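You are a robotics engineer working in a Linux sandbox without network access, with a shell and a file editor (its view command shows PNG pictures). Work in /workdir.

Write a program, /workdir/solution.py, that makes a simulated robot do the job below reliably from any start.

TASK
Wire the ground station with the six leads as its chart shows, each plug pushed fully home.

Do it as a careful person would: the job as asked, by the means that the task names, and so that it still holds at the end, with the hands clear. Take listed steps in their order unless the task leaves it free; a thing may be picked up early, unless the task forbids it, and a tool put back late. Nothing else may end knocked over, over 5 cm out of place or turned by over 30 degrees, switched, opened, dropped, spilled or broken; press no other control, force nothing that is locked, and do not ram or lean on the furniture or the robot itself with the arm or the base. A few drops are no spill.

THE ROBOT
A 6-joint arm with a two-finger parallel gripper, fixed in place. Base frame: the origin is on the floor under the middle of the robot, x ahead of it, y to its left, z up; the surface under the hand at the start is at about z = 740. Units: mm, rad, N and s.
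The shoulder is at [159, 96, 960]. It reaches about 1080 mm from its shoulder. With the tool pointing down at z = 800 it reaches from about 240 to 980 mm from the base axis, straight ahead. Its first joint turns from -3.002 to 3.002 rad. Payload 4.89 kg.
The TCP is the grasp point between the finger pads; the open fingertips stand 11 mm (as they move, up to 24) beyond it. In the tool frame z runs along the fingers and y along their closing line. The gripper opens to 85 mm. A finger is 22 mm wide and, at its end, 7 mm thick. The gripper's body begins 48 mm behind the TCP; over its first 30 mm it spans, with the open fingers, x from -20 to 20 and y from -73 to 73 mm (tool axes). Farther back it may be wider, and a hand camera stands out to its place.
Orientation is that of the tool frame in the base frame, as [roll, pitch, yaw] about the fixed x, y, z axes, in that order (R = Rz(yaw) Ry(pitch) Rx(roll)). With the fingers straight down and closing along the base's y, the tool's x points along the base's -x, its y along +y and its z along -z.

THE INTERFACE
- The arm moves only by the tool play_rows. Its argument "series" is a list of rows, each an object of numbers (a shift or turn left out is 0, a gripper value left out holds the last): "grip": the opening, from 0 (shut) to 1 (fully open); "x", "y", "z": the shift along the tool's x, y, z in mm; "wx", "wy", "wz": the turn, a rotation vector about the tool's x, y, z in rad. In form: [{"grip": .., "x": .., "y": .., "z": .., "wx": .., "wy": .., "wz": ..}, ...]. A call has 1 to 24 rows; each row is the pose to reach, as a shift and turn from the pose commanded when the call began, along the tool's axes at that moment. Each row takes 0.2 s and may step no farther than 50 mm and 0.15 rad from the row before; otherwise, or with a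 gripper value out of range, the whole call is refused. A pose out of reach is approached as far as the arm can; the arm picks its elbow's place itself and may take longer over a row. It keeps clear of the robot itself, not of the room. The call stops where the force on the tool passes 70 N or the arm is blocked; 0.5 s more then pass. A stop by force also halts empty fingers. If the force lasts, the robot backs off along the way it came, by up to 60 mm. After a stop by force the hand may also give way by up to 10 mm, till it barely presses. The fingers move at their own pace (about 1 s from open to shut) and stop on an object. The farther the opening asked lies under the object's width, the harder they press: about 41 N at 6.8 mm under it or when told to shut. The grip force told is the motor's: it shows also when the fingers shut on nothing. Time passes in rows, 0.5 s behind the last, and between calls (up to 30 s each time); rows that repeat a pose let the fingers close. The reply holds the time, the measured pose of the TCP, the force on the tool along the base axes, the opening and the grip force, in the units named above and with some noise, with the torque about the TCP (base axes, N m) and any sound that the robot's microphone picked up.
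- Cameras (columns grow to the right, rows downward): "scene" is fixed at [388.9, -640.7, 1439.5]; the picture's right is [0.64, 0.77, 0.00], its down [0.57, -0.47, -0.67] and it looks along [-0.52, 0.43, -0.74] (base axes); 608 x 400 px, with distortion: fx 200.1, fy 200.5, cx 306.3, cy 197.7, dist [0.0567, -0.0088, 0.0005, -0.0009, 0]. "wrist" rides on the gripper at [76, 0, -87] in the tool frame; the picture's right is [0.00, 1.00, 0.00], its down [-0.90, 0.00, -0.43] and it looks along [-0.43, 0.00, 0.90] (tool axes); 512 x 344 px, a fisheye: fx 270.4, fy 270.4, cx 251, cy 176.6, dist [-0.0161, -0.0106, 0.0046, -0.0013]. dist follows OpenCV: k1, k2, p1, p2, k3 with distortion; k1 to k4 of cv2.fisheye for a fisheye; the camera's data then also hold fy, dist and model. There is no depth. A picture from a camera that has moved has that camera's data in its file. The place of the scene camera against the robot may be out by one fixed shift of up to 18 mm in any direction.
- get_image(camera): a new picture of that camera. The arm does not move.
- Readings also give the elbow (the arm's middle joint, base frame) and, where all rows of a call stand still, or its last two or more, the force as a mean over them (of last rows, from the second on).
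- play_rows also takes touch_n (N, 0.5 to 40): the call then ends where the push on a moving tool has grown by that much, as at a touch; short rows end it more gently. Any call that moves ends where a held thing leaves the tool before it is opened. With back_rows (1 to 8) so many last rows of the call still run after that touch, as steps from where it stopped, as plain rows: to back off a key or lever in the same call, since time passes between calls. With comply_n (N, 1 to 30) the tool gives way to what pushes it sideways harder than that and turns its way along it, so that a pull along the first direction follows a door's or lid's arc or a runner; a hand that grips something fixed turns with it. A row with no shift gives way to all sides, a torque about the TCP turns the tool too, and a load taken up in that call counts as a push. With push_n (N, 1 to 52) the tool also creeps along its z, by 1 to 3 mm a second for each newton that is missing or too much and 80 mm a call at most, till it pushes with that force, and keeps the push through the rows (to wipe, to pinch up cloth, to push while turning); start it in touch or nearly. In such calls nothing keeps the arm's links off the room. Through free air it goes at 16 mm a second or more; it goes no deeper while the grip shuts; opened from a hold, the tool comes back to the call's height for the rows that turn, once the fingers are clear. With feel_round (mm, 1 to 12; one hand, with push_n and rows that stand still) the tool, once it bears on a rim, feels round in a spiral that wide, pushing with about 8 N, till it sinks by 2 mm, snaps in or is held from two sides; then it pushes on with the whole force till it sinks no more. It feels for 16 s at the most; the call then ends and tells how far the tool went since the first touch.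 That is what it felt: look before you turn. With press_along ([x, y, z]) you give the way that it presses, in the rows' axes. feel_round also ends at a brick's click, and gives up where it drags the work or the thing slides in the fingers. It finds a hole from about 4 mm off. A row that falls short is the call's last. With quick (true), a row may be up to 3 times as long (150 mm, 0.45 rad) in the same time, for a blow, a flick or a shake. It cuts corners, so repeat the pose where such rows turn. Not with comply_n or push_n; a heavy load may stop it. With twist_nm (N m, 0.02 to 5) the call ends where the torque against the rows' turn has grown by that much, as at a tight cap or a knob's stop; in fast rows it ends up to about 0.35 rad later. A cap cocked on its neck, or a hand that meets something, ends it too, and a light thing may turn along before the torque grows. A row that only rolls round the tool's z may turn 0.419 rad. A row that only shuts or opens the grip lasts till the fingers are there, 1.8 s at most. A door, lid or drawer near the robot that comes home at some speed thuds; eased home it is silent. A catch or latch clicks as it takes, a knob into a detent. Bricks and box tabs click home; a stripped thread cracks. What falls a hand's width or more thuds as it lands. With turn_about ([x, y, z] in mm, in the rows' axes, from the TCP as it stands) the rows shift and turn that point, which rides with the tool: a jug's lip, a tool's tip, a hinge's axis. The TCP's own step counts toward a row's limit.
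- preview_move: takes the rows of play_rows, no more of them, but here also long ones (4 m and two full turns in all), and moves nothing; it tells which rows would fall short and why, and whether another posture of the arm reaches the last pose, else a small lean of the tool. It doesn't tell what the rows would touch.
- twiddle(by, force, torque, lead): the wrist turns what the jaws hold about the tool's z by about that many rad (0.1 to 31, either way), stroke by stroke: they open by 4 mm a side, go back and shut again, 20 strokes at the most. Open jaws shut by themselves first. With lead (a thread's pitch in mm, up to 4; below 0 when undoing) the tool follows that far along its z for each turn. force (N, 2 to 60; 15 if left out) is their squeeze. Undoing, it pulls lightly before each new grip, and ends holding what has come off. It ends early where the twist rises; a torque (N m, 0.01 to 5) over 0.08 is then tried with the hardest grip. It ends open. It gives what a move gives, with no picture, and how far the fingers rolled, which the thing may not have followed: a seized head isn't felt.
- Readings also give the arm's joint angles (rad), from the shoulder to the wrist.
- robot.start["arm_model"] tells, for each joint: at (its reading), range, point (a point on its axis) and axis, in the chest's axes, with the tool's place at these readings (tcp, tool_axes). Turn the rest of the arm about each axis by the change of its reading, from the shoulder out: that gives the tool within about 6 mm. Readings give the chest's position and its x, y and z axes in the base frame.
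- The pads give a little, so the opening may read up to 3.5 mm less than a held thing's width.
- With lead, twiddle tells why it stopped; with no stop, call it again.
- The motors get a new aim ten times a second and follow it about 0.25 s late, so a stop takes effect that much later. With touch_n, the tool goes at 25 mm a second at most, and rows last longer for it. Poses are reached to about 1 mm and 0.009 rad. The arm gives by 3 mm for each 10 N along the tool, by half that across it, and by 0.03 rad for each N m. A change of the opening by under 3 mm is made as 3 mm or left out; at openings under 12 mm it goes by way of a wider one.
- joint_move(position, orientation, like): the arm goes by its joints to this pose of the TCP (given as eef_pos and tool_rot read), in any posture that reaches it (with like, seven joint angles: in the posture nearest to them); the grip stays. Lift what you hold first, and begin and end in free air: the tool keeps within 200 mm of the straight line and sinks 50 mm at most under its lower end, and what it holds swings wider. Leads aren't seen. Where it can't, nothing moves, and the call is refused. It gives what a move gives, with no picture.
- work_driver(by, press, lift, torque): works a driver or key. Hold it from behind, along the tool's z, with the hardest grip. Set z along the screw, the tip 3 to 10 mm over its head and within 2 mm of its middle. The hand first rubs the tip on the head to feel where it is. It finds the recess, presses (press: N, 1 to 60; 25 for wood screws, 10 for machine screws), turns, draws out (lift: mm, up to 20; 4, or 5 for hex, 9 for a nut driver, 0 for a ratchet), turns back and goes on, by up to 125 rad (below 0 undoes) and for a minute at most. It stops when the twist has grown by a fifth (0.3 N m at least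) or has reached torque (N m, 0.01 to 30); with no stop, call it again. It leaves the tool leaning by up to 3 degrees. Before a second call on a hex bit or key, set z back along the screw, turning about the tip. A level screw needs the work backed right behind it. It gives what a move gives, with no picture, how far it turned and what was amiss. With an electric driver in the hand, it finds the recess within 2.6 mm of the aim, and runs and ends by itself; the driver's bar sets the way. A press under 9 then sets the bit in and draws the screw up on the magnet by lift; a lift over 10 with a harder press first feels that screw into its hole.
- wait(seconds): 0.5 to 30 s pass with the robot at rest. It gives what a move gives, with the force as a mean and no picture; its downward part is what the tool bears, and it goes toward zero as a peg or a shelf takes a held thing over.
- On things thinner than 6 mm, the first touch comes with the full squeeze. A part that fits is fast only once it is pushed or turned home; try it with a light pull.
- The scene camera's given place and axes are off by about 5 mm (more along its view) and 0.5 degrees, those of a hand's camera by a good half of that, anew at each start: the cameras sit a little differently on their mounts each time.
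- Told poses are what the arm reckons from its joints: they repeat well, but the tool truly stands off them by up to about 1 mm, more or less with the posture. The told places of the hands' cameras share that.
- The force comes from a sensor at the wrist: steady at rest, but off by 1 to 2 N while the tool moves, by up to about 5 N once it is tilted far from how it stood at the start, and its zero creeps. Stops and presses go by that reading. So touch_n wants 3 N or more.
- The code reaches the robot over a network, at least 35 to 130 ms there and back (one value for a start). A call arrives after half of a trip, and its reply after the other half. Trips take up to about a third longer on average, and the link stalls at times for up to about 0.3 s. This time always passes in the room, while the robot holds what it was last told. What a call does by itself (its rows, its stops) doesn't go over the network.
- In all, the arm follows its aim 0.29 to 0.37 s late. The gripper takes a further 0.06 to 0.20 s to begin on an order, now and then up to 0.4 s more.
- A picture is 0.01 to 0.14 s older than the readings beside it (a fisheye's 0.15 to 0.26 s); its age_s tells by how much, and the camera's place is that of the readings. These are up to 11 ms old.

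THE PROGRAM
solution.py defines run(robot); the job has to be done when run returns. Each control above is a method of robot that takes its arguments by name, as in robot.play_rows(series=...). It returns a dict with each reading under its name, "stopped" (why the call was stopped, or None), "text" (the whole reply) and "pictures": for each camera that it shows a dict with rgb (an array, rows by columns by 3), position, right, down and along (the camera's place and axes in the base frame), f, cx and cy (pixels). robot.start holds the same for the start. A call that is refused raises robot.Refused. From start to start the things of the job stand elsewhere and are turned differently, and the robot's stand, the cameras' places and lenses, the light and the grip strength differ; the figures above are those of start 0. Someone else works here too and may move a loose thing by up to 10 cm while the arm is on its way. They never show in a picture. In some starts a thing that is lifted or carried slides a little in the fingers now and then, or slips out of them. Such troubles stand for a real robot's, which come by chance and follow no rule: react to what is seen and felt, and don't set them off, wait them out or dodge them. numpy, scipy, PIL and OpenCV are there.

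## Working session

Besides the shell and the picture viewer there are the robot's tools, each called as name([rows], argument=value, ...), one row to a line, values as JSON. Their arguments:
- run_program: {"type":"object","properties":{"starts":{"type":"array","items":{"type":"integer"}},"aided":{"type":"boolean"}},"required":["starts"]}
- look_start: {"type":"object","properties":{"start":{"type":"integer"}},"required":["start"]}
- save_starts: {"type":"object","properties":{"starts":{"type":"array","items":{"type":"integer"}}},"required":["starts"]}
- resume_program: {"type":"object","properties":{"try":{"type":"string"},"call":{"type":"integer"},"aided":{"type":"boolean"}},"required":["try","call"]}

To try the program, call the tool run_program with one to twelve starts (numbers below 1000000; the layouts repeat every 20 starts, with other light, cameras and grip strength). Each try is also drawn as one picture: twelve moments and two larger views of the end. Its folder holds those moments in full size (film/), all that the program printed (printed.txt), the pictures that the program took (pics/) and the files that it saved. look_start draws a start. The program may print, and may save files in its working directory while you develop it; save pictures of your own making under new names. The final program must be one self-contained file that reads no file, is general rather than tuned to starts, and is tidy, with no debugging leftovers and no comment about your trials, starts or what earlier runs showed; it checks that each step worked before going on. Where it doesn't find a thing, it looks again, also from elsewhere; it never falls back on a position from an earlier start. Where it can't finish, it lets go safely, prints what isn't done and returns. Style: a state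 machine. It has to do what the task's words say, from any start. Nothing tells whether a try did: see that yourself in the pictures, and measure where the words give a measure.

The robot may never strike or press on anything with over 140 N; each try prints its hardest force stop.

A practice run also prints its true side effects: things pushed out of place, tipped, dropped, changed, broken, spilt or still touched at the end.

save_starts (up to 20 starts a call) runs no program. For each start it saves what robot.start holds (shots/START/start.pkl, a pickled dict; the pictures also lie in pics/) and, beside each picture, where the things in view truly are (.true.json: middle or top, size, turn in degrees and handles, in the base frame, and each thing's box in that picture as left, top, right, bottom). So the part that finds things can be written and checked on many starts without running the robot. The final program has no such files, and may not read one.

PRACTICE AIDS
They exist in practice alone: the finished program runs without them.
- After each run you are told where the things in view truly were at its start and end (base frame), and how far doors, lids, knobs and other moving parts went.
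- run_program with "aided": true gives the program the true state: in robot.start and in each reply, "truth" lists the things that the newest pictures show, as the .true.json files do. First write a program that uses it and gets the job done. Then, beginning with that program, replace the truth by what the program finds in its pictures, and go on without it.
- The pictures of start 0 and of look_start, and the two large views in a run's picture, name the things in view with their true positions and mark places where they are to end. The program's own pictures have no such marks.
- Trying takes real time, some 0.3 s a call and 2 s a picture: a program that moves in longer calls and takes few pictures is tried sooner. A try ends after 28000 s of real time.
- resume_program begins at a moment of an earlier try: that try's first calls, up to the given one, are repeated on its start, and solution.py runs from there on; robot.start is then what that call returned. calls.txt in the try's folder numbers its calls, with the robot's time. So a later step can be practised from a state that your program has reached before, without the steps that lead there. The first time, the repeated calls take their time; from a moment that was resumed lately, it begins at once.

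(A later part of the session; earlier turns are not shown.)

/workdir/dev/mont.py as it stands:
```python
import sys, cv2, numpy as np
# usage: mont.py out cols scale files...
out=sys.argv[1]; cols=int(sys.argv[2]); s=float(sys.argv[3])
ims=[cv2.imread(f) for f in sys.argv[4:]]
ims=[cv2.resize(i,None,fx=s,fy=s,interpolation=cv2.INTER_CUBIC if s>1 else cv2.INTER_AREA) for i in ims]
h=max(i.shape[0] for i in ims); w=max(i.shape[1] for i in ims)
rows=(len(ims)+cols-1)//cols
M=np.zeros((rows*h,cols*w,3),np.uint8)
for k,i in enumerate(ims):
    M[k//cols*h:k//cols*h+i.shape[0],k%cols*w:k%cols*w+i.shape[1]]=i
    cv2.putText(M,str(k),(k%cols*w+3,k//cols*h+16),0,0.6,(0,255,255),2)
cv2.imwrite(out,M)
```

```bash
mkdir -p /workdir/src && cd /workdir/src && cat > p0_head.py <<'E'
"""Wire the ground station with its six leads.

The hand camera finds the station and is calibrated on its sockets. From then on all poses are
in the station frame: the origin is on the table under the modem's socket, x points to the back
of the station, y to its left and z up. Lengths are in mm, angles in rad, forces in N.
"""
import itertools
import math
import pickle  # DEV
from dataclasses import dataclass

import cv2
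import numpy as np
from scipy import ndimage
from scipy.optimize import least_squares
from scipy.spatial.transform import Rotation

X, Y, UP = np.eye(3)
RED, YELLOW, BLUE = "power", "video", "data"

# The station as it is built: each socket's place along the row and the lead it takes.
SOCKETS = {
    "MODEM USB": (0, BLUE),
    "RECEIVER 9V": (-72, RED),
    "RECEIVER OUT": (-108, YELLOW),
    "RECORDER USB": (-172, BLUE),
    "RECORDER IN": (-208, YELLOW),
    "RECORDER OUT": (-242, YELLOW),
    "RECORDER 5V": (-276, RED),
    "POWER 9V": (-336, RED),
    "POWER 5V": (-370, RED),
    "POWER 12V": (-404, RED),
    "MONITOR IN": (-476, YELLOW),
    "MONITOR 12V": (-518, RED),
}
# The chart, short links first, since the long ones arch over other sockets.
CHART = [
    ("POWER 12V", "MONITOR 12V"),
    ("RECORDER 5V", "POWER 5V"),
    ("RECEIVER OUT", "RECORDER IN"),
    ("RECORDER USB", "MODEM USB"),
    ("RECORDER OUT", "MONITOR IN"),
    ("RECEIVER 9V", "POWER 9V"),
]
UNITS = [  # from y, to y, colour
    (-25, 25, (175, 160, 140)),
    (-131, -49, (50, 75, 130)),
    (-299, -149, (105, 95, 95)),
    (-425, -315, (85, 130, 85)),
    (-557, -441, (70, 62, 60)),
]
PAINT = {RED: (200, 60, 50), YELLOW: (220, 180, 60), BLUE: (55, 85, 160)}
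WOOD = (190, 145, 95)
TABLE_Z = 740.0  # in the base frame, roughly
SOCKET_Z = 43.0
UNIT_FRONT, UNIT_BACK = -25.0, 39.0

# A plug, from its shoulder: the pin ahead of it, the body and the strain relief behind it.
BODY, RELIEF, CORD = 26.0, 11.0, 3.5
WIDTH = {RED: 12.0, YELLOW: 12.0, BLUE: 16.0}
THICKNESS = {RED: 12.0, YELLOW: 12.0, BLUE: 8.0}
PIN = {RED: 9.0, YELLOW: 14.0, BLUE: 12.0}
PAIR_GAP = 44.0  # between the two plugs of a lead as it is laid out

FULL_OPENING = 85.0
FINGER_END, FINGER_HALF = 24.2, 11.0
CAMERA_AT = np.array([76.0, 0.0, -87.0])
CAMERA_AIM = np.array([-0.33, 0.0, 0.944])  # the middle of the view above the fingers
HALF_TURN = np.diag([-1.0, -1.0, 1.0])


# ---------------------------------------------------------------- geometry

def norm(v):
    return float(np.linalg.norm(v))


def unit(v):
    return np.asarray(v, float) / norm(v)


def turn(vector):
    """The matrix of a rotation vector."""
    return cv2.Rodrigues(np.asarray(vector, float))[0]


def turn_vector(matrix):
    return Rotation.from_matrix(matrix).as_rotvec()


def swing(a, b):
    """The least rotation vector that takes direction a to direction b."""
    axis = np.cross(a, b)
    return axis * math.atan2(norm(axis), a @ b) / max(norm(axis), 1e-9)


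def wrap(angle):
    return (angle + math.pi) % math.tau - math.pi


def toward(heading):
    return np.array([math.cos(heading), math.sin(heading), 0.0])


def heading_of(v):
    return math.atan2(v[1], v[0])


def tool_frame(heading, tilt):
    """Fingers down and tilted toward the heading, with the camera on the side behind them."""
    y = np.cross(UP, toward(heading))
    z = toward(heading) * math.sin(tilt) - UP * math.cos(tilt)
    return np.column_stack([np.cross(y, z), y, z])


def grid(origin, a, b, along_a, along_b):
    return origin + np.asarray(along_a)[:, None, None] * a + np.asarray(along_b)[None, :, None] * b


def socket_at(name):
    return np.array([0.0, SOCKETS[name][0], SOCKET_Z])


def look_pose(target, rot, distance):
    """The tool's place from which, turned by rot, the camera sees the target at that distance."""
    return target - rot @ (CAMERA_AIM * distance + CAMERA_AT), rot


def hand_sections(opening):
    """Cross-sections (z, half x, inner y, outer y) of one finger and its links, tip first."""
    half = opening / 2
    end = FINGER_END - 13 * (opening / FULL_OPENING) ** 2
    return [(end, 11, half, half + 7), (end - 37, 11, half, half + 15),
            (end - 45, 18, half - 4, half + 24), (-48, 20, 0, 60 + half * 0.3), (-78, 20, 0, 62)]


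E
cat > p1_arm.py <<'E'
# ---------------------------------------------------------------- camera

class View:
    """A picture of the hand camera, with its lens and its pose in the working frame."""

    def __init__(self, picture, frame, mount=np.zeros(6), hand=None):
        origin, axes = frame
        rot = np.column_stack([picture["right"], picture["down"], picture["along"]])
        self.rgb = picture["rgb"]
        self.pos = (picture["position"] + rot @ mount[:3] - origin) @ axes
        self.rot = axes.T @ rot @ turn(mount[3:] / 100)
        self.focal = np.array([picture["f"], picture["fy"]])
        self.centre = np.array([picture["cx"], picture["cy"]])
        self.dist = np.r_[picture["dist"][::-1], 1.0]
        self.hand = hand
        self.colours = None

    def project(self, points):
        q = (points - self.pos) @ self.rot
        r = np.hypot(q[..., 0], q[..., 1]) + 1e-9
        angle = np.arctan2(r, q[..., 2])
        scale = angle * np.polyval(self.dist, np.minimum(angle, 1.4) ** 2) / r
        return q[..., :2] * scale[..., None] * self.focal + self.centre

    def ray(self, pixels):
        m = (pixels - self.centre) / self.focal
        angle = bent = np.hypot(m[..., 0], m[..., 1]) + 1e-9
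        for _ in range(5):
            angle = bent / np.polyval(self.dist, angle ** 2)
        side = m * (np.sin(angle) / bent)[..., None]
        return np.concatenate([side, np.cos(angle)[..., None]], -1) @ self.rot.T

    def at_height(self, pixels, z):
        ray = self.ray(pixels)
        return self.pos + ray * ((z - self.pos[2]) / ray[..., 2])[..., None]

    def sample(self, image, points):
        """The image's values where a 2-d array of points is seen; zero outside the picture."""
        return cv2.remap(image, self.project(points).astype(np.float32), None, cv2.INTER_LINEAR)


# ---------------------------------------------------------------- arm

class Kinematics:
    """The arm's joints, from the model that the robot gives, in the working frame."""

    def __init__(self, start, frame):
        model = start["arm_model"]
        chest = frame[1].T @ np.array(start["chest axes"]).T
        offset = (start["chest position"] - frame[0]) @ frame[1]
        self.joints = [i for i, axis in enumerate(model["axis"]) if np.any(axis)]
        self.zero = np.array(model["at"])[self.joints]
        self.limits = np.array(model["range"])[self.joints]
        self.points = np.array(model["point"])[self.joints] @ chest.T + offset
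        self.axes = np.array([unit(model["axis"][i]) for i in self.joints]) @ chest.T
        self.tcp = chest @ model["tcp"] + offset
        self.tool = chest @ np.array(model["tool_axes"]).T

    def forward(self, q):
        """The tool's position and axes, and each joint's point and axis."""
        rot, shift, points, axes = np.eye(3), np.zeros(3), [], []
        for point, axis, angle in zip(self.points, self.axes, q - self.zero):
            points.append(rot @ point + shift)
            axes.append(rot @ axis)
            rot = rot @ turn(axis * angle)
            shift = points[-1] - rot @ point
        return rot @ self.tcp + shift, rot @ self.tool, np.array(points), np.array(axes)

    def follow(self, q, pos, rot):
        """The joint angles near q that reach the pose, whatever their limits, or None."""
        for _ in range(40):
            p, r, points, axes = self.forward(q)
            error = np.r_[(pos - p) / 300, cv2.Rodrigues(rot @ r.T)[0].ravel()]
            if np.abs(error).max() < 2e-3:
                return q
            jacobian = np.vstack([np.cross(axes, p - points).T / 300, axes.T])
            step = jacobian.T @ np.linalg.solve(jacobian @ jacobian.T + 1e-3 * np.eye(6), error)
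            q = q + step * min(1, 0.4 / np.abs(step).max())
        return None

    def solve(self, pos, rot):
        """The joint angles that reach the pose in the arm's usual posture, or None."""
        q = self.zero.copy()
        q[0] += wrap(heading_of(pos - self.points[0]) - heading_of(self.tcp - self.points[0]))
        r = self.forward(q)[1]
        q = self.follow(q, pos, turn(swing(r[:, 2], rot[:, 2])) @ r)
        if q is not None:
            roll = self.forward(q)[1].T @ rot
            q[5] = wrap(q[5] + math.atan2(roll[1, 0], roll[0, 0]))
        return q

    def allows(self, q, margin=0.03):
        return (q is not None and np.all(q > self.limits[:, 0] + margin)
                and np.all(q < self.limits[:, 1] - margin))


class Blocked(Exception):
    """A move through free air did not arrive."""


def between(a, b, step, angle=0.13):
    """Evenly spaced poses on the straight way from pose a (left out) to pose b."""
    spin = turn_vector(b[1] @ a[1].T)
    n = max(1, math.ceil(norm(b[0] - a[0]) / step), math.ceil(norm(spin) / angle))
    return [(a[0] + (b[0] - a[0]) * k / n, turn(spin * k / n) @ a[1]) for k in range(1, n + 1)]


class Arm:
    """Moves the tool through poses (position, axes) of the working frame."""

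    def __init__(self, robot):
        self.robot = robot
        self.reply = robot.start
        self.mount = np.zeros(6)
        self.use_frame(np.zeros(3), np.eye(3))

    def use_frame(self, origin, axes):
        self.frame = (origin, axes)
        self.kin = Kinematics(self.robot.start, self.frame)
        self.read(self.reply)
        self.aim = self.pose

    def read(self, reply):
        origin, axes = self.frame
        self.reply = reply
        self.pose = ((reply["eef_pos"] - origin) @ axes,
                     axes.T @ Rotation.from_euler("xyz", reply["tool_rot"]).as_matrix())
        self.force = np.array(reply.get("mean force") or reply["contact_force"]) @ axes
        self.opening = reply["gripper_width"]
        self.q = np.array(reply["joint angles"])[self.kin.joints]

    def rows(self, poses, opening=None):
        pos, rot = self.aim
        rows = []
        for p, r in poses:
            values = np.r_[(p - pos) @ rot, turn_vector(rot.T @ r)].tolist()
            rows.append(dict(zip(("x", "y", "z", "wx", "wy", "wz"), values)))
            if opening is not None:
                rows[-1]["grip"] = float(opening / FULL_OPENING)
        return rows

    def play(self, poses, opening=None, **options):
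        """One call of the robot. Returns why it was stopped, or None."""
        self.read(self.robot.play_rows(series=self.rows(poses, opening), **options))
        self.aim = poses[-1]
        return self.reply["stopped"]

    def move(self, poses, opening=None, rest=2):
        """Follow the poses through free air and come to rest at the last."""
        poses = poses + [poses[-1]] * rest
        for i in range(0, len(poses), 20):
            stopped = self.play(poses[i:i + 20], opening)
            missed = (norm(self.aim[0] - self.pose[0]) > 8
                      or norm(turn_vector(self.aim[1].T @ self.pose[1])) > 0.06)
            if stopped or missed:
                self.aim = self.pose
                raise Blocked(stopped or "the arm fell short")

    def reaches(self, poses):
        """Whether the robot can follow these poses without meeting itself or a joint's stop."""
        keep = np.unique(np.linspace(0, len(poses) - 1, 24).round().astype(int))
        try:
            reply = self.robot.preview_move(series=self.rows([poses[i] for i in keep]))
        except self.robot.Refused:
            return False
        return reply["every row is in reach"]

    def route(self, goal, height, start=None, step=45):
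        """Poses from start to goal by way of that height, turning as the joints allow."""
        start = start or self.aim
        q0, q1 = self.kin.solve(*start), self.kin.solve(*goal)
        if q0 is None or not self.kin.allows(q1, 0.01):
            return None
        a, b = (np.r_[p[:2], max(p[2], height)] for p in (start[0], goal[0]))
        spin = sum(norm(turn_vector(self.kin.forward(q0 + (q1 - q0) * k / 4)[1].T
                                    @ self.kin.forward(q0 + (q1 - q0) * (k + 1) / 4)[1])) for k in range(4))
        n = max(1, math.ceil(norm(b - a) / step), math.ceil(spin / 0.125))
        corners = [start, (a, start[1])]
        corners += [(a + (b - a) * k / n, self.kin.forward(q0 + (q1 - q0) * k / n)[1]) for k in range(1, n)]
        corners += [(b, goal[1]), goal]
        poses = []
        for last, pose in itertools.pairwise(corners):
            if norm(pose[0] - last[0]) > 0.5 or norm(pose[1] - last[1]) > 1e-3:
                poses += between(last, pose, step + 1, 0.148)
        return poses or [goal]

    def picture(self):
        reply = self.robot.get_image(camera="wrist")
        self.truth = reply.get("truth")  # DEV
        return reply["pictures"]["wrist"]

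    def view(self):
        picture = self.picture()
        view = View(picture, self.frame, self.mount, (self.pose, self.opening))
        view.truth, view.frame = self.truth, self.frame  # DEV
        return view


E
cat > p2_station.py <<'E'
# ---------------------------------------------------------------- finding the station

def lab(rgb):
    return cv2.cvtColor(rgb.astype(np.float32) / 255, cv2.COLOR_RGB2Lab)


def station_frame(modem, heading):
    return modem - UP * SOCKET_Z, turn(UP * heading)


def find_station(view):
    """Match the row of units as seen from above: (score, the modem's socket, heading)."""
    cell = 3.0
    xs, ys = np.arange(-36, 48, cell), np.arange(-570, 36, cell)
    x, y = np.meshgrid(xs, ys, indexing="ij")
    model = np.full(x.shape + (3,), WOOD, np.uint8)
    for low, high, colour in UNITS:
        model[(y > low) & (y < high) & (x > UNIT_FRONT) & (x < UNIT_BACK)] = colour
    for place, kind in SOCKETS.values():
        model[np.hypot(x, y - place) < 7.5] = PAINT[kind]
    model, image = (cv2.GaussianBlur(lab(i) * np.float32([0.4, 1, 1]), (0, 0), 1) for i in (model, view.rgb))
    middle = view.at_height(view.centre, TABLE_Z + SOCKET_Z)
    span = np.arange(-600, 600, cell)

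    def match(heading):
        a, b = toward(heading), toward(heading + math.pi / 2)
        scores = cv2.matchTemplate(view.sample(image, grid(middle, a, b, span, span)), model,
                                   cv2.TM_CCOEFF_NORMED)
        _, score, _, (j, i) = cv2.minMaxLoc(scores)
        return score, middle + (span[i] - xs[0]) * a + (span[j] - ys[0]) * b, heading

    rough = max(map(match, np.radians(np.arange(0, 360, 5))), key=lambda m: m[0])[2]
    return max(map(match, rough + np.radians(np.arange(-3, 3.1, 0.5))), key=lambda m: m[0])


def find_ring(view, image, name, reach):
    """The pixel at the middle of an empty socket's coloured ring, or None."""
    cell, kind, place = 0.25, SOCKETS[name][1], socket_at(name)
    inside = np.all(np.abs(view.project(place) - view.centre) < view.centre - 20)
    if not inside or unit(view.pos - place)[2] < 0.45:
        return None
    x, y = np.abs(np.mgrid[-12:12.1:cell, -12:12.1:cell])
    if kind == BLUE:
        ring = (x < 6.3) & (y < 10) & ~((x < 3.3) & (y < 7))
    else:
        ring = (np.hypot(x, y) < 7.5) & (np.hypot(x, y) > 3.9)
    channel = image @ np.float32({RED: (0, 1, 0), YELLOW: (0.5, 0, 1), BLUE: (0, 0, -1)}[kind])
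    span = np.arange(-12 - reach, 12.1 + reach, cell)
    scores = cv2.matchTemplate(view.sample(channel, grid(place, X, Y, span, span)),
                               cv2.GaussianBlur(ring.astype(np.float32), (0, 0), 0.8 / cell),
                               cv2.TM_CCOEFF_NORMED)
    _, score, _, (j, i) = cv2.minMaxLoc(scores)
    if score < 0.72 or min(i, j) == 0 or max(i, j) == len(scores) - 1:
        return None
    di, dj = ((a - c) / (a - 2 * b + c) / 2 for a, b, c in (scores[i - 1:i + 2, j], scores[i, j - 1:j + 2]))
    return view.project(place + np.array([(i + di) * cell - reach, (j + dj) * cell - reach, 0]))


def calibrate(pictures, frame):
    """Fit the station's frame and the camera's mount to the rings in the pictures, or give None."""
    def unpack(x):
        return (frame[0] + x[:3], turn(UP * x[3] / 100) @ frame[1]), x[4:]

    def errors(x, rings):
        views = [View(picture, *unpack(x)) for picture in pictures]
        return np.concatenate([views[k].project(place) - pixel for k, place, pixel in rings]
                              + [x[4:7] / 10, x[7:] / 2])

    x = np.zeros(10)
    for reach in (10, 3):
        rings = []
        for k, picture in enumerate(pictures):
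            view, image = View(picture, *unpack(x)), lab(picture["rgb"])
            found = [(k, socket_at(name), find_ring(view, image, name, reach)) for name in SOCKETS]
            rings += [ring for ring in found if ring[2] is not None]
        if len(rings) < 15:
            return None
        fit = least_squares(errors, x, args=(rings,), loss="soft_l1", f_scale=0.5)
        x = fit.x
    print("calib", len(rings), np.sqrt(np.mean(fit.fun ** 2)).round(2), unpack(x)[0][0].round(1), x[3:].round(2))  # DEV
    return unpack(x) if np.median(np.abs(fit.fun)) < 0.5 else None


E
cat > ../dev/e8.py <<'E'
def run(robot):
    arm=Arm(robot); p=arm.pose[0]; b=heading_of(p)
    arm.move(arm.route((toward(b)*660+UP*1150,tool_frame(b,-0.25)),1150),85)
    score,modem,h=find_station(arm.view()); print('score',round(score,2),round(b,2),round(h,2))
    fr=station_frame(modem,h); arm.use_frame(*fr); pics=[]
    for y,tilt,roll,d in [(-100,-0.35,0,200),(-400,-0.35,0,200),(-400,0.55,0,240),(-120,0.55,0,240),(-150,0.4,1.4,230),(-250,0.7,2.6,220)]:
        goal=look_pose(np.array([0,y,SOCKET_Z]),tool_frame(0,tilt)@turn([0,0,roll]),d)
        r=arm.route(goal,0)
        if r is None or not arm.reaches(r): print('skip',y,tilt); continue
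        arm.move(r); pics.append(arm.picture())
    fr,arm.mount=calibrate(pics,fr); arm.use_frame(*fr); views=[]
    for y in(-30,-190,-350,-510):
        for tilt in (-0.1,0.0,-0.25):
            goal=look_pose(np.array([-130.,y,0]),tool_frame(0,tilt),290); r=arm.route(goal,0)
            if r is not None and arm.reaches(r): break
            print('no',y,tilt)
        else: continue
        arm.move(r); views.append(arm.view())
    pickle.dump([v.__dict__ for v in views],open('views.pkl','wb')); print(arm.reply['time'])
E
cd ..; cat src/p0_head.py src/p1_arm.py src/p2_station.py dev/e8.py > solution.py; python3 -V
```

```text
Python 3.13.15
```

run_program(starts=[20], aided=true)

```text
start 20: the program crashed; ended at 6 s after 8 calls; force stops 0; side effects: none; picture: runs/011_start20/film.png
truly, at the start (base frame, mm): power lead middle [472.0, -187.0, 743.0]; power plug middle [583.0, -222.0, 746.0], turned 62.0 degrees; power plug middle [562.0, -261.0, 746.0], turned 62.0 degrees; power lead middle [273.0, -443.0, 743.0]; power plug middle [382.0, -473.0, 746.0], turned 70.0 degrees; power plug middle [367.0, -515.0, 746.0], turned 70.0 degrees; power lead middle [175.0, -444.0, 743.0]; power plug middle [284.0, -483.0, 746.0], turned 59.0 degrees; power plug middle [262.0, -521.0, 746.0], turned 59.0 degrees; video lead middle [349.0, -299.0, 743.0]; video plug middle [433.0, -381.0, 746.0], turned 35.0 degrees; video plug middle [397.0, -407.0, 746.0], turned 35.0 degrees; video lead middle [102.0, -528.0, 743.0]; video plug middle [207.0, -581.0, 746.0], turned 53.0 degrees; video plug middle [181.0, -616.0, 746.0], turned 53.0 degrees; data lead middle [425.0, -258.0, 742.0]
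truly, at the end (base frame, mm): power lead middle [472.0, -187.0, 743.0]; power plug middle [583.0, -222.0, 746.0], turned 62.0 degrees; power plug middle [562.0, -261.0, 746.0], turned 62.0 degrees; power lead middle [273.0, -443.0, 743.0]; power plug middle [382.0, -473.0, 746.0], turned 70.0 degrees; power plug middle [367.0, -515.0, 746.0], turned 70.0 degrees; power lead middle [175.0, -444.0, 743.0]; power plug middle [284.0, -483.0, 746.0], turned 59.0 degrees; power plug middle [262.0, -521.0, 746.0], turned 59.0 degrees; video lead middle [349.0, -299.0, 743.0]; video plug middle [433.0, -381.0, 746.0], turned 35.0 degrees; video plug middle [397.0, -407.0, 746.0], turned 35.0 degrees; video lead middle [102.0, -528.0, 743.0]; video plug middle [207.0, -581.0, 746.0], turned 53.0 degrees; video plug middle [181.0, -616.0, 746.0], turned 53.0 degrees; data lead middle [425.0, -258.0, 742.0]
score 0.75 -0.47 5.51
skip -100 -0.35
skip -400 -0.35
skip -400 0.55
skip -120 0.55
skip -150 0.4
skip -250 0.7
Traceback (most recent call last):
  File "solution.py", line 428, in run
    fr,arm.mount=calibrate(pics,fr); arm.use_frame(*fr); views=[]
    ^^^^^^^^^^^^
TypeError: cannot unpack non-iterable NoneType object
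```

```bash
cd /workdir; cut -c1-300 runs/011_start20/calls.txt; grep -n "preview" dev/e*.py | cut -c1-330; grep -h "reach" runs/*/printed.txt | sort | uniq -c | sort -rn | head -8 | cut -c1-400
```

```text
1 2.7 s play_rows
2 2.8 s get_image
3 5.2 s preview_move
4 5.3 s preview_move
5 5.4 s preview_move
6 5.8 s preview_move
7 5.9 s preview_move
8 6.0 s preview_move
dev/e5.py:7:        return robot.preview_move(series=rows)
      1 {'stopped': None, 'text': 'every row is in reach', 'every row is in reach': '', 'truth': [{'name': 'power lead', 'centre': [604.0, -92.0, 743.0], 'corners': [[538.0, -45.0, 742.0], [528.0, -74.0, 742.0], [677.0, -152.0, 746.0], [696.0, -112.0, 746.0]], 'top_z': 746.0}, {'name': 'power plug', 'centre': [716.0, -122.0, 746.0], 'size': [12.0, 12.0, 46.0], 'yaw': 64.0, 'tilt': 90, 'foot_top_z'
```

```bash
cd /workdir; sed -i 's/return reply\["every row is in reach"\]/return reply["text"].startswith("every row is in reach")/' src/p1_arm.py; cat src/p0_head.py src/p1_arm.py src/p2_station.py dev/e8.py > solution.py
```

```text
(no output)
```

run_program(starts=[20], aided=true)

```text
start 20: the program ran to its end; ended at 38 s after 33 calls; force stops 0; side effects: none; picture: runs/012_start20/film.png
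truly, at the start (base frame, mm): power lead middle [472.0, -187.0, 743.0]; power plug middle [583.0, -222.0, 746.0], turned 62.0 degrees; power plug middle [562.0, -261.0, 746.0], turned 62.0 degrees; power lead middle [273.0, -443.0, 743.0]; power plug middle [382.0, -473.0, 746.0], turned 70.0 degrees; power plug middle [367.0, -515.0, 746.0], turned 70.0 degrees; power lead middle [175.0, -444.0, 743.0]; power plug middle [284.0, -483.0, 746.0], turned 59.0 degrees; power plug middle [262.0, -521.0, 746.0], turned 59.0 degrees; video lead middle [349.0, -299.0, 743.0]; video plug middle [433.0, -381.0, 746.0], turned 35.0 degrees; video plug middle [397.0, -407.0, 746.0], turned 35.0 degrees; video lead middle [102.0, -528.0, 743.0]; video plug middle [207.0, -581.0, 746.0], turned 53.0 degrees; video plug middle [181.0, -616.0, 746.0], turned 53.0 degrees; data lead middle [425.0, -258.0, 742.0]
truly, at the end (base frame, mm): power lead middle [472.0, -187.0, 743.0]; power plug middle [583.0, -222.0, 746.0], turned 62.0 degrees; power plug middle [562.0, -261.0, 746.0], turned 62.0 degrees; power lead middle [273.0, -443.0, 743.0]; power plug middle [382.0, -473.0, 746.0], turned 70.0 degrees; power plug middle [367.0, -515.0, 746.0], turned 70.0 degrees; power lead middle [175.0, -444.0, 743.0]; power plug middle [284.0, -483.0, 746.0], turned 59.0 degrees; power plug middle [262.0, -521.0, 746.0], turned 59.0 degrees; video lead middle [349.0, -299.0, 743.0]; video plug middle [433.0, -381.0, 746.0], turned 35.0 degrees; video plug middle [397.0, -407.0, 746.0], turned 35.0 degrees; video lead middle [102.0, -528.0, 743.0]; video plug middle [207.0, -581.0, 746.0], turned 53.0 degrees; video plug middle [181.0, -616.0, 746.0], turned 53.0 degrees; data lead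 middle [425.0, -258.0, 742.0]
score 0.76 -0.47 5.5
calib 54 0.2 [ 657.7 -309.1  739.9] [-0.04 -0.2   1.71  2.47 -0.07  0.11  0.21]
37.3
```

run_program(starts=[22,24,25,26,30,31,33,34,37,39], aided=true)

```text
start 22: the program ran to its end; ended at 30 s after 27 calls; force stops 0; side effects: none; picture: runs/013_start22/film.png
truly, at the start (base frame, mm): power lead middle [718.0, -121.0, 743.0]; power plug middle [801.0, -201.0, 746.0], turned 35.0 degrees; power plug middle [765.0, -227.0, 746.0], turned 35.0 degrees; power lead middle [493.0, -434.0, 743.0]; power plug middle [601.0, -476.0, 746.0], turned 58.0 degrees; power plug middle [578.0, -514.0, 746.0], turned 58.0 degrees; power lead middle [350.0, -451.0, 744.0]; power plug middle [465.0, -459.0, 746.0], turned 75.0 degrees; power plug middle [456.0, -494.0, 746.0], turned 79.0 degrees; video lead middle [527.0, -372.0, 743.0]; video plug middle [642.0, -397.0, 746.0], turned 67.0 degrees; video plug middle [625.0, -438.0, 746.0], turned 67.0 degrees; video lead middle [350.0, -501.0, 744.0]; video plug middle [415.0, -598.0, 746.0], turned 23.0 degrees; video plug middle [375.0, -618.0, 746.0], turned 23.0 degrees; data lead middle [632.0, -281.0, 742.0]
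truly, at the end (base frame, mm): power lead middle [718.0, -121.0, 743.0]; power plug middle [801.0, -201.0, 746.0], turned 35.0 degrees; power plug middle [765.0, -227.0, 746.0], turned 35.0 degrees; power lead middle [493.0, -434.0, 743.0]; power plug middle [601.0, -476.0, 746.0], turned 58.0 degrees; power plug middle [578.0, -514.0, 746.0], turned 58.0 degrees; power lead middle [350.0, -451.0, 744.0]; power plug middle [465.0, -459.0, 746.0], turned 75.0 degrees; power plug middle [456.0, -494.0, 746.0], turned 79.0 degrees; video lead middle [527.0, -372.0, 743.0]; video plug middle [642.0, -397.0, 746.0], turned 67.0 degrees; video plug middle [625.0, -438.0, 746.0], turned 67.0 degrees; video lead middle [350.0, -501.0, 744.0]; video plug middle [415.0, -598.0, 746.0], turned 23.0 degrees; video plug middle [375.0, -618.0, 746.0], turned 23.0 degrees; data lead middle [632.0, -281.0, 742.0]
score 0.52 -0.7 5.5
skip -100 -0.35
skip -400 -0.35
calib 38 0.09 [ 870.5 -308.1  739.1] [-0.08  1.03  2.21 -0.45 -0.04  0.08 -0.26]
29.6

start 24: the program ran to its end; ended at 39 s after 33 calls; force stops 0; side effects: none; picture: runs/013_start24/film.png
truly, at the start (base frame, mm): power lead middle [477.0, -188.0, 743.0]; power plug middle [582.0, -237.0, 746.0], turned 54.0 degrees; power plug middle [556.0, -273.0, 746.0], turned 54.0 degrees; power lead middle [265.0, -341.0, 743.0]; power plug middle [360.0, -407.0, 746.0], turned 45.0 degrees; power plug middle [329.0, -438.0, 746.0], turned 45.0 degrees; power lead middle [257.0, -412.0, 743.0]; power plug middle [332.0, -504.0, 746.0], turned 14.0 degrees; power plug middle [289.0, -515.0, 746.0], turned 14.0 degrees; video lead middle [315.0, -394.0, 744.0]; video plug middle [415.0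, -455.0, 746.0], turned 46.0 degrees; video plug middle [384.0, -486.0, 746.0], turned 46.0 degrees; video lead middle [131.0, -464.0, 743.0]; video plug middle [190.0, -567.0, 746.0], turned 19.0 degrees; video plug middle [148.0, -581.0, 746.0], turned 19.0 degrees; data lead middle [377.0, -327.0, 742.0]
truly, at the end (base frame, mm): power lead middle [477.0, -188.0, 743.0]; power plug middle [582.0, -237.0, 746.0], turned 54.0 degrees; power plug middle [556.0, -273.0, 746.0], turned 54.0 degrees; power lead middle [265.0, -341.0, 743.0]; power plug middle [360.0, -407.0, 746.0], turned 45.0 degrees; power plug middle [329.0, -438.0, 746.0], turned 45.0 degrees; power lead middle [257.0, -412.0, 743.0]; power plug middle [332.0, -504.0, 746.0], turned 14.0 degrees; power plug middle [289.0, -515.0, 746.0], turned 14.0 degrees; video lead middle [315.0, -394.0, 744.0]; video plug middle [415.0, -455.0, 746.0], turned 46.0 degrees; video plug middle [384.0, -486.0, 746.0], turned 46.0 degrees; video lead middle [131.0, -464.0, 743.0]; video plug middle [190.0, -567.0, 746.0], turned 19.0 degrees; video plug middle [148.0, -581.0, 746.0], turned 19.0 degrees; data lead middle [377.0, -327.0, 742.0]
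score 0.74 -1.08 5.49
calib 54 0.16 [ 658.2 -309.2  740. ] [ 0.65 -2.03  3.04 -5.78 -0.07  0.22  0.23]
39.0

start 25: the program crashed; ended at 12 s after 12 calls; force stops 0; side effects: none; picture: runs/013_start25/film.png
truly, at the start (base frame, mm): power lead middle [692.0, -103.0, 738.0]; power plug middle [733.0, -212.0, 746.0], turned 10.0 degrees; power plug middle [689.0, -219.0, 746.0], turned 10.0 degrees; power lead middle [461.0, -381.0, 743.0]; power plug middle [554.0, -451.0, 746.0], turned 42.0 degrees; power plug middle [521.0, -480.0, 746.0], turned 42.0 degrees; power lead middle [383.0, -395.0, 743.0]; power plug middle [458.0, -483.0, 746.0], turned 30.0 degrees; power plug middle [420.0, -504.0, 746.0], turned 30.0 degrees; video lead middle [517.0, -260.0, 744.0]; video plug middle [598.0, -350.0, 746.0], turned 33.0 degrees; video plug middle [557.0, -370.0, 746.0], turned 31.0 degrees; video lead middle [227.0, -514.0, 743.0]; video plug middle [328.0, -574.0, 746.0], turned 49.0 degrees; video plug middle [299.0, -607.0, 746.0], turned 49.0 degrees; data lead middle [558.0, -265.0, 744.0]
truly, at the end (base frame, mm): power lead middle [692.0, -103.0, 738.0]; power plug middle [733.0, -212.0, 746.0], turned 10.0 degrees; power plug middle [689.0, -219.0, 746.0], turned 10.0 degrees; power lead middle [461.0, -381.0, 743.0]; power plug middle [554.0, -451.0, 746.0], turned 42.0 degrees; power plug middle [521.0, -480.0, 746.0], turned 42.0 degrees; power lead middle [383.0, -395.0, 743.0]; power plug middle [458.0, -483.0, 746.0], turned 30.0 degrees; power plug middle [420.0, -504.0, 746.0], turned 30.0 degrees; video lead middle [517.0, -260.0, 744.0]; video plug middle [598.0, -350.0, 746.0], turned 33.0 degrees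; video plug middle [557.0, -370.0, 746.0], turned 31.0 degrees; video lead middle [227.0, -514.0, 743.0]; video plug middle [328.0, -574.0, 746.0], turned 49.0 degrees; video plug middle [299.0, -607.0, 746.0], turned 49.0 degrees; data lead middle [558.0, -265.0, 744.0]
score 0.36 -1.42 5.49
skip -400 0.55
skip -120 0.55
skip -150 0.4
skip -250 0.7
Traceback (most recent call last):
  File "solution.py", line 428, in run
    fr,arm.mount=calibrate(pics,fr); arm.use_frame(*fr); views=[]
    ^^^^^^^^^^^^
TypeError: cannot unpack non-iterable NoneType object

start 26: the program ran to its end; ended at 35 s after 33 calls; force stops 0; side effects: none; picture: runs/013_start26/film.png
truly, at the start (base frame, mm): power lead middle [630.0, -160.0, 743.0]; power plug middle [730.0, -218.0, 746.0], turned 49.0 degrees; power plug middle [702.0, -251.0, 746.0], turned 49.0 degrees; power lead middle [412.0, -429.0, 743.0]; power plug middle [527.0, -446.0, 746.0], turned 71.0 degrees; power plug middle [513.0, -488.0, 746.0], turned 70.0 degrees; power lead middle [388.0, -448.0, 745.0]; power plug middle [474.0, -525.0, 746.0], turned 40.0 degrees; power plug middle [439.0, -552.0, 746.0], turned 38.0 degrees; video lead middle [505.0, -278.0, 744.0]; video plug middle [597.0, -353.0, 746.0], turned 41.0 degrees; video plug middle [562.0, -380.0, 746.0], turned 39.0 degrees; video lead middle [274.0, -476.0, 743.0]; video plug middle [364.0, -553.0, 746.0], turned 39.0 degrees; video plug middle [330.0, -580.0, 746.0], turned 39.0 degrees; data lead middle [519.0, -216.0, 743.0]
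truly, at the end (base frame, mm): power lead middle [630.0, -160.0, 743.0]; power plug middle [730.0, -218.0, 746.0], turned 49.0 degrees; power plug middle [702.0, -251.0, 746.0], turned 49.0 degrees; power lead middle [412.0, -429.0, 743.0]; power plug middle [527.0, -446.0, 746.0], turned 71.0 degrees; power plug middle [513.0, -488.0, 746.0], turned 70.0 degrees; power lead middle [388.0, -448.0, 745.0]; power plug middle [474.0, -525.0, 746.0], turned 40.0 degrees; power plug middle [439.0, -552.0, 746.0], turned 38.0 degrees; video lead middle [505.0, -278.0, 744.0]; video plug middle [597.0, -353.0, 746.0], turned 41.0 degrees; video plug middle [562.0, -380.0, 746.0], turned 39.0 degrees; video lead middle [274.0, -476.0, 743.0]; video plug middle [364.0, -553.0, 746.0], turned 39.0 degrees; video plug middle [330.0, -580.0, 746.0], turned 39.0 degrees; data lead middle [519.0, -216.0, 743.0]
score 0.75 -0.39 5.5
calib 54 0.14 [ 799.7 -308.6  739.3] [-0.09 -1.33  2.38 -3.23  0.93  0.36  0.26]
35.4

start 30: the program ran to its end; ended at 36 s after 33 calls; force stops 0; side effects: none; picture: runs/013_start30/film.png
truly, at the start (base frame, mm): power lead middle [641.0, -134.0, 743.0]; power plug middle [719.0, -220.0, 746.0], turned 31.0 degrees; power plug middle [682.0, -243.0, 746.0], turned 31.0 degrees; power lead middle [350.0, -352.0, 744.0]; power plug middle [457.0, -398.0, 746.0], turned 57.0 degrees; power plug middle [432.0, -434.0, 746.0], turned 53.0 degrees; power lead middle [319.0, -359.0, 743.0]; power plug middle [387.0, -452.0, 746.0], turned 25.0 degrees; power plug middle [346.0, -473.0, 746.0], turned 24.0 degrees; video lead middle [471.0, -267.0, 743.0]; video plug middle [552.0, -353.0, 746.0], turned 32.0 degrees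; video plug middle [515.0, -377.0, 746.0], turned 32.0 degrees; video lead middle [239.0, -536.0, 743.0]; video plug middle [330.0, -611.0, 746.0], turned 40.0 degrees; video plug middle [297.0, -639.0, 746.0], turned 40.0 degrees; data lead middle [525.0, -150.0, 742.0]
truly, at the end (base frame, mm): power lead middle [641.0, -134.0, 743.0]; power plug middle [719.0, -220.0, 746.0], turned 31.0 degrees; power plug middle [682.0, -243.0, 746.0], turned 31.0 degrees; power lead middle [350.0, -352.0, 744.0]; power plug middle [457.0, -398.0, 746.0], turned 57.0 degrees; power plug middle [432.0, -434.0, 746.0], turned 53.0 degrees; power lead middle [319.0, -359.0, 743.0]; power plug middle [387.0, -452.0, 746.0], turned 25.0 degrees; power plug middle [346.0, -473.0, 746.0], turned 24.0 degrees; video lead middle [471.0, -267.0, 743.0]; video plug middle [552.0, -353.0, 746.0], turned 32.0 degrees; video plug middle [515.0, -377.0, 746.0], turned 32.0 degrees; video lead middle [239.0, -536.0, 743.0]; video plug middle [330.0, -611.0, 746.0], turned 40.0 degrees; video plug middle [297.0, -639.0, 746.0], turned 40.0 degrees; data lead middle [525.0, -150.0, 742.0]
score 0.74 -1.0 5.49
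calib 54 0.14 [ 764.8 -271.7  740.5] [ 0.86  3.19  1.67 -2.83 -0.76 -0.28  0.22]
36.0

start 31: the program ran to its end; ended at 36 s after 33 calls; force stops 0; side effects: none; picture: runs/013_start31/film.png
truly, at the start (base frame, mm): power lead middle [623.0, -151.0, 743.0]; power plug middle [730.0, -197.0, 746.0], turned 59.0 degrees; power plug middle [704.0, -232.0, 746.0], turned 54.0 degrees; power lead middle [362.0, -367.0, 743.0]; power plug middle [471.0, -405.0, 746.0], turned 63.0 degrees; power plug middle [454.0, -434.0, 746.0], turned 62.0 degrees; power lead middle [349.0, -341.0, 745.0]; power plug middle [391.0, -448.0, 746.0], turned 6.0 degrees; power plug middle [349.0, -458.0, 746.0], turned 13.0 degrees; video lead middle [445.0, -337.0, 744.0]; video plug middle [565.0, -348.0, 746.0], turned 76.0 degrees; video plug middle [548.0, -386.0, 746.0], turned 73.0 degrees; video lead middle [183.0, -489.0, 743.0]; video plug middle [301.0, -499.0, 746.0], turned 74.0 degrees; video plug middle [289.0, -542.0, 746.0], turned 74.0 degrees; data lead middle [550.0, -192.0, 742.0]
truly, at the end (base frame, mm): power lead middle [623.0, -151.0, 743.0]; power plug middle [730.0, -197.0, 746.0], turned 59.0 degrees; power plug middle [704.0, -232.0, 746.0], turned 54.0 degrees; power lead middle [362.0, -367.0, 743.0]; power plug middle [471.0, -405.0, 746.0], turned 63.0 degrees; power plug middle [454.0, -434.0, 746.0], turned 62.0 degrees; power lead middle [349.0, -341.0, 745.0]; power plug middle [391.0, -448.0, 746.0], turned 6.0 degrees; power plug middle [349.0, -458.0, 746.0], turned 13.0 degrees; video lead middle [445.0, -337.0, 744.0]; video plug middle [565.0, -348.0, 746.0], turned 76.0 degrees; video plug middle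 [548.0, -386.0, 746.0], turned 73.0 degrees; video lead middle [183.0, -489.0, 743.0]; video plug middle [301.0, -499.0, 746.0], turned 74.0 degrees; video plug middle [289.0, -542.0, 746.0], turned 74.0 degrees; data lead middle [550.0, -192.0, 742.0]
score 0.75 -0.43 5.5
calib 53 0.15 [ 764.4 -273.7  739.9] [-0.13 -0.54 -0.05  7.12 -0.23 -0.11  0.07]
36.0

start 33: the program ran to its end; ended at 31 s after 27 calls; force stops 0; side effects: none; picture: runs/013_start33/film.png
truly, at the start (base frame, mm): power lead middle [572.0, -222.0, 743.0]; power plug middle [688.0, -222.0, 746.0], turned 79.0 degrees; power plug middle [680.0, -266.0, 746.0], turned 79.0 degrees; power lead middle [477.0, -397.0, 743.0]; power plug middle [576.0, -458.0, 746.0], turned 48.0 degrees; power plug middle [546.0, -490.0, 746.0], turned 48.0 degrees; power lead middle [395.0, -477.0, 743.0]; power plug middle [490.0, -542.0, 746.0], turned 45.0 degrees; power plug middle [459.0, -573.0, 746.0], turned 45.0 degrees; video lead middle [544.0, -343.0, 743.0]; video plug middle [646.0, -402.0, 746.0], turned 49.0 degrees; video plug middle [617.0, -436.0, 746.0], turned 49.0 degrees; video lead middle [298.0, -509.0, 743.0]; video plug middle [392.0, -580.0, 746.0], turned 42.0 degrees; video plug middle [359.0, -610.0, 746.0], turned 42.0 degrees; data lead middle [496.0, -270.0, 742.0]
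truly, at the end (base frame, mm): power lead middle [572.0, -222.0, 743.0]; power plug middle [688.0, -222.0, 746.0], turned 79.0 degrees; power plug middle [680.0, -266.0, 746.0], turned 79.0 degrees; power lead middle [477.0, -397.0, 743.0]; power plug middle [576.0, -458.0, 746.0], turned 48.0 degrees; power plug middle [546.0, -490.0, 746.0], turned 48.0 degrees; power lead middle [395.0, -477.0, 743.0]; power plug middle [490.0, -542.0, 746.0], turned 45.0 degrees; power plug middle [459.0, -573.0, 746.0], turned 45.0 degrees; video lead middle [544.0, -343.0, 743.0]; video plug middle [646.0, -402.0, 746.0], turned 49.0 degrees; video plug middle [617.0, -436.0, 746.0], turned 49.0 degrees; video lead middle [298.0, -509.0, 743.0]; video plug middle [392.0, -580.0, 746.0], turned 42.0 degrees; video plug middle [359.0, -610.0, 746.0], turned 42.0 degrees; data lead middle [496.0, -270.0, 742.0]
score 0.72 -0.41 5.5
skip -100 -0.35
skip -400 -0.35
calib 38 0.1 [ 833.5 -342.5  740.2] [-0.05  1.02 -0.06  0.14 -0.02  0.66  0.31]
31.2

start 34: the program ran to its end; ended at 37 s after 33 calls; force stops 0; side effects: none; picture: runs/013_start34/film.png
truly, at the start (base frame, mm): power lead middle [444.0, -124.0, 743.0]; power plug middle [551.0, -169.0, 746.0], turned 56.0 degrees; power plug middle [526.0, -206.0, 746.0], turned 56.0 degrees; power lead middle [274.0, -334.0, 745.0]; power plug middle [341.0, -421.0, 746.0], turned 21.0 degrees; power plug middle [306.0, -450.0, 746.0], turned 26.0 degrees; power lead middle [180.0, -413.0, 743.0]; power plug middle [268.0, -489.0, 746.0], turned 38.0 degrees; power plug middle [233.0, -516.0, 746.0], turned 38.0 degrees; video lead middle [290.0, -300.0, 743.0]; video plug middle [407.0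, -319.0, 746.0], turned 69.0 degrees; video plug middle [392.0, -360.0, 746.0], turned 70.0 degrees; video lead middle [117.0, -480.0, 743.0]; video plug middle [171.0, -585.0, 746.0], turned 16.0 degrees; video plug middle [129.0, -598.0, 746.0], turned 16.0 degrees; data lead middle [389.0, -190.0, 742.0]
truly, at the end (base frame, mm): power lead middle [444.0, -124.0, 743.0]; power plug middle [551.0, -169.0, 746.0], turned 56.0 degrees; power plug middle [526.0, -206.0, 746.0], turned 56.0 degrees; power lead middle [274.0, -334.0, 745.0]; power plug middle [341.0, -421.0, 746.0], turned 21.0 degrees; power plug middle [306.0, -450.0, 746.0], turned 26.0 degrees; power lead middle [180.0, -413.0, 743.0]; power plug middle [268.0, -489.0, 746.0], turned 38.0 degrees; power plug middle [233.0, -516.0, 746.0], turned 38.0 degrees; video lead middle [290.0, -300.0, 743.0]; video plug middle [407.0, -319.0, 746.0], turned 69.0 degrees; video plug middle [392.0, -360.0, 746.0], turned 70.0 degrees; video lead middle [117.0, -480.0, 743.0]; video plug middle [171.0, -585.0, 746.0], turned 16.0 degrees; video plug middle [129.0, -598.0, 746.0], turned 16.0 degrees; data lead middle [389.0, -190.0, 742.0]
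score 0.76 -0.99 5.5
calib 55 0.22 [ 623.4 -274.3  739.9] [-0.04 -0.9   0.15 -1.89 -0.49  0.19  0.03]
36.7

start 37: the program crashed; ended at 23 s after 17 calls; force stops 0; side effects: none; picture: runs/013_start37/film.png
truly, at the start (base frame, mm): power lead middle [539.0, -219.0, 742.0]; power plug middle [622.0, -299.0, 746.0], turned 35.0 degrees; power plug middle [586.0, -324.0, 746.0], turned 35.0 degrees; power lead middle [369.0, -482.0, 743.0]; power plug middle [466.0, -546.0, 746.0], turned 45.0 degrees; power plug middle [435.0, -578.0, 746.0], turned 45.0 degrees; power lead middle [262.0, -574.0, 743.0]; power plug middle [372.0, -613.0, 746.0], turned 60.0 degrees; power plug middle [349.0, -651.0, 746.0], turned 60.0 degrees; video lead middle [496.0, -371.0, 743.0]; video plug middle [546.0, -482.0, 746.0], turned 14.0 degrees; video plug middle [500.0, -485.0, 746.0], turned 16.0 degrees; video lead middle [270.0, -638.0, 743.0]; video plug middle [339.0, -734.0, 746.0], turned 25.0 degrees; video plug middle [299.0, -753.0, 746.0], turned 25.0 degrees; data lead middle [534.0, -350.0, 743.0]
truly, at the end (base frame, mm): power lead middle [539.0, -219.0, 742.0]; power plug middle [622.0, -299.0, 746.0], turned 35.0 degrees; power plug middle [586.0, -324.0, 746.0], turned 35.0 degrees; power lead middle [369.0, -482.0, 743.0]; power plug middle [466.0, -546.0, 746.0], turned 45.0 degrees; power plug middle [435.0, -578.0, 746.0], turned 45.0 degrees; power lead middle [262.0, -574.0, 743.0]; power plug middle [372.0, -613.0, 746.0], turned 60.0 degrees; power plug middle [349.0, -651.0, 746.0], turned 60.0 degrees; video lead middle [496.0, -371.0, 743.0]; video plug middle [546.0, -482.0, 746.0], turned 14.0 degrees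; video plug middle [500.0, -485.0, 746.0], turned 16.0 degrees; video lead middle [270.0, -638.0, 743.0]; video plug middle [339.0, -734.0, 746.0], turned 25.0 degrees; video plug middle [299.0, -753.0, 746.0], turned 25.0 degrees; data lead middle [534.0, -350.0, 743.0]
score 0.31 -1.59 6.0
skip -400 -0.35
Traceback (most recent call last):
  File "solution.py", line 428, in run
    fr,arm.mount=calibrate(pics,fr); arm.use_frame(*fr); views=[]
    ^^^^^^^^^^^^
TypeError: cannot unpack non-iterable NoneType object

start 39: the program crashed; ended at 13 s after 9 calls; force stops 0; side effects: none; picture: runs/013_start39/film.png
truly, at the start (base frame, mm): power lead middle [644.0, -102.0, 742.0]; power plug middle [684.0, -210.0, 746.0], turned 9.0 degrees; power plug middle [641.0, -217.0, 746.0], turned 9.0 degrees; power lead middle [393.0, -372.0, 743.0]; power plug middle [502.0, -410.0, 746.0], turned 60.0 degrees; power plug middle [480.0, -448.0, 746.0], turned 60.0 degrees; power lead middle [358.0, -444.0, 743.0]; power plug middle [449.0, -515.0, 746.0], turned 41.0 degrees; power plug middle [416.0, -544.0, 746.0], turned 41.0 degrees; video lead middle [564.0, -278.0, 746.0]; video plug middle [600.0, -389.0, 746.0], turned 7.0 degrees; video plug middle [556.0, -395.0, 746.0], turned 7.0 degrees; video lead middle [332.0, -527.0, 743.0]; data lead middle [476.0, -260.0, 742.0]; data plug middle [591.0, -264.0, 744.0], turned 77.0 degrees; data plug middle [581.0, -307.0, 744.0], turned 77.0 degrees
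truly, at the end (base frame, mm): power lead middle [644.0, -102.0, 742.0]; power plug middle [684.0, -210.0, 746.0], turned 9.0 degrees; power plug middle [641.0, -217.0, 746.0], turned 9.0 degrees; power lead middle [393.0, -372.0, 743.0]; power plug middle [502.0, -410.0, 746.0], turned 60.0 degrees; power plug middle [480.0, -448.0, 746.0], turned 60.0 degrees; video lead middle [564.0, -278.0, 746.0]; video plug middle [600.0, -389.0, 746.0], turned 7.0 degrees; video plug middle [556.0, -395.0, 746.0], turned 7.0 degrees; data lead middle [476.0, -260.0, 742.0]; data plug middle [591.0, -264.0, 744.0], turned 77.0 degrees; data plug middle [581.0, -307.0, 744.0], turned 77.0 degrees
score 0.42 -0.04 2.3
skip -400 0.55
skip -120 0.55
skip -150 0.4
skip -250 0.7
Traceback (most recent call last):
  File "solution.py", line 428, in run
    fr,arm.mount=calibrate(pics,fr); arm.use_frame(*fr); views=[]
    ^^^^^^^^^^^^
TypeError: cannot unpack non-iterable NoneType object
```

```bash
cd /workdir; python3 dev/mont.py view/a.png 4 0.8 $(for s in 25 26 30 37; do ls runs/013_start$s/pics/*wrist.png | tail -4; done)
```

```text
(no output)
```

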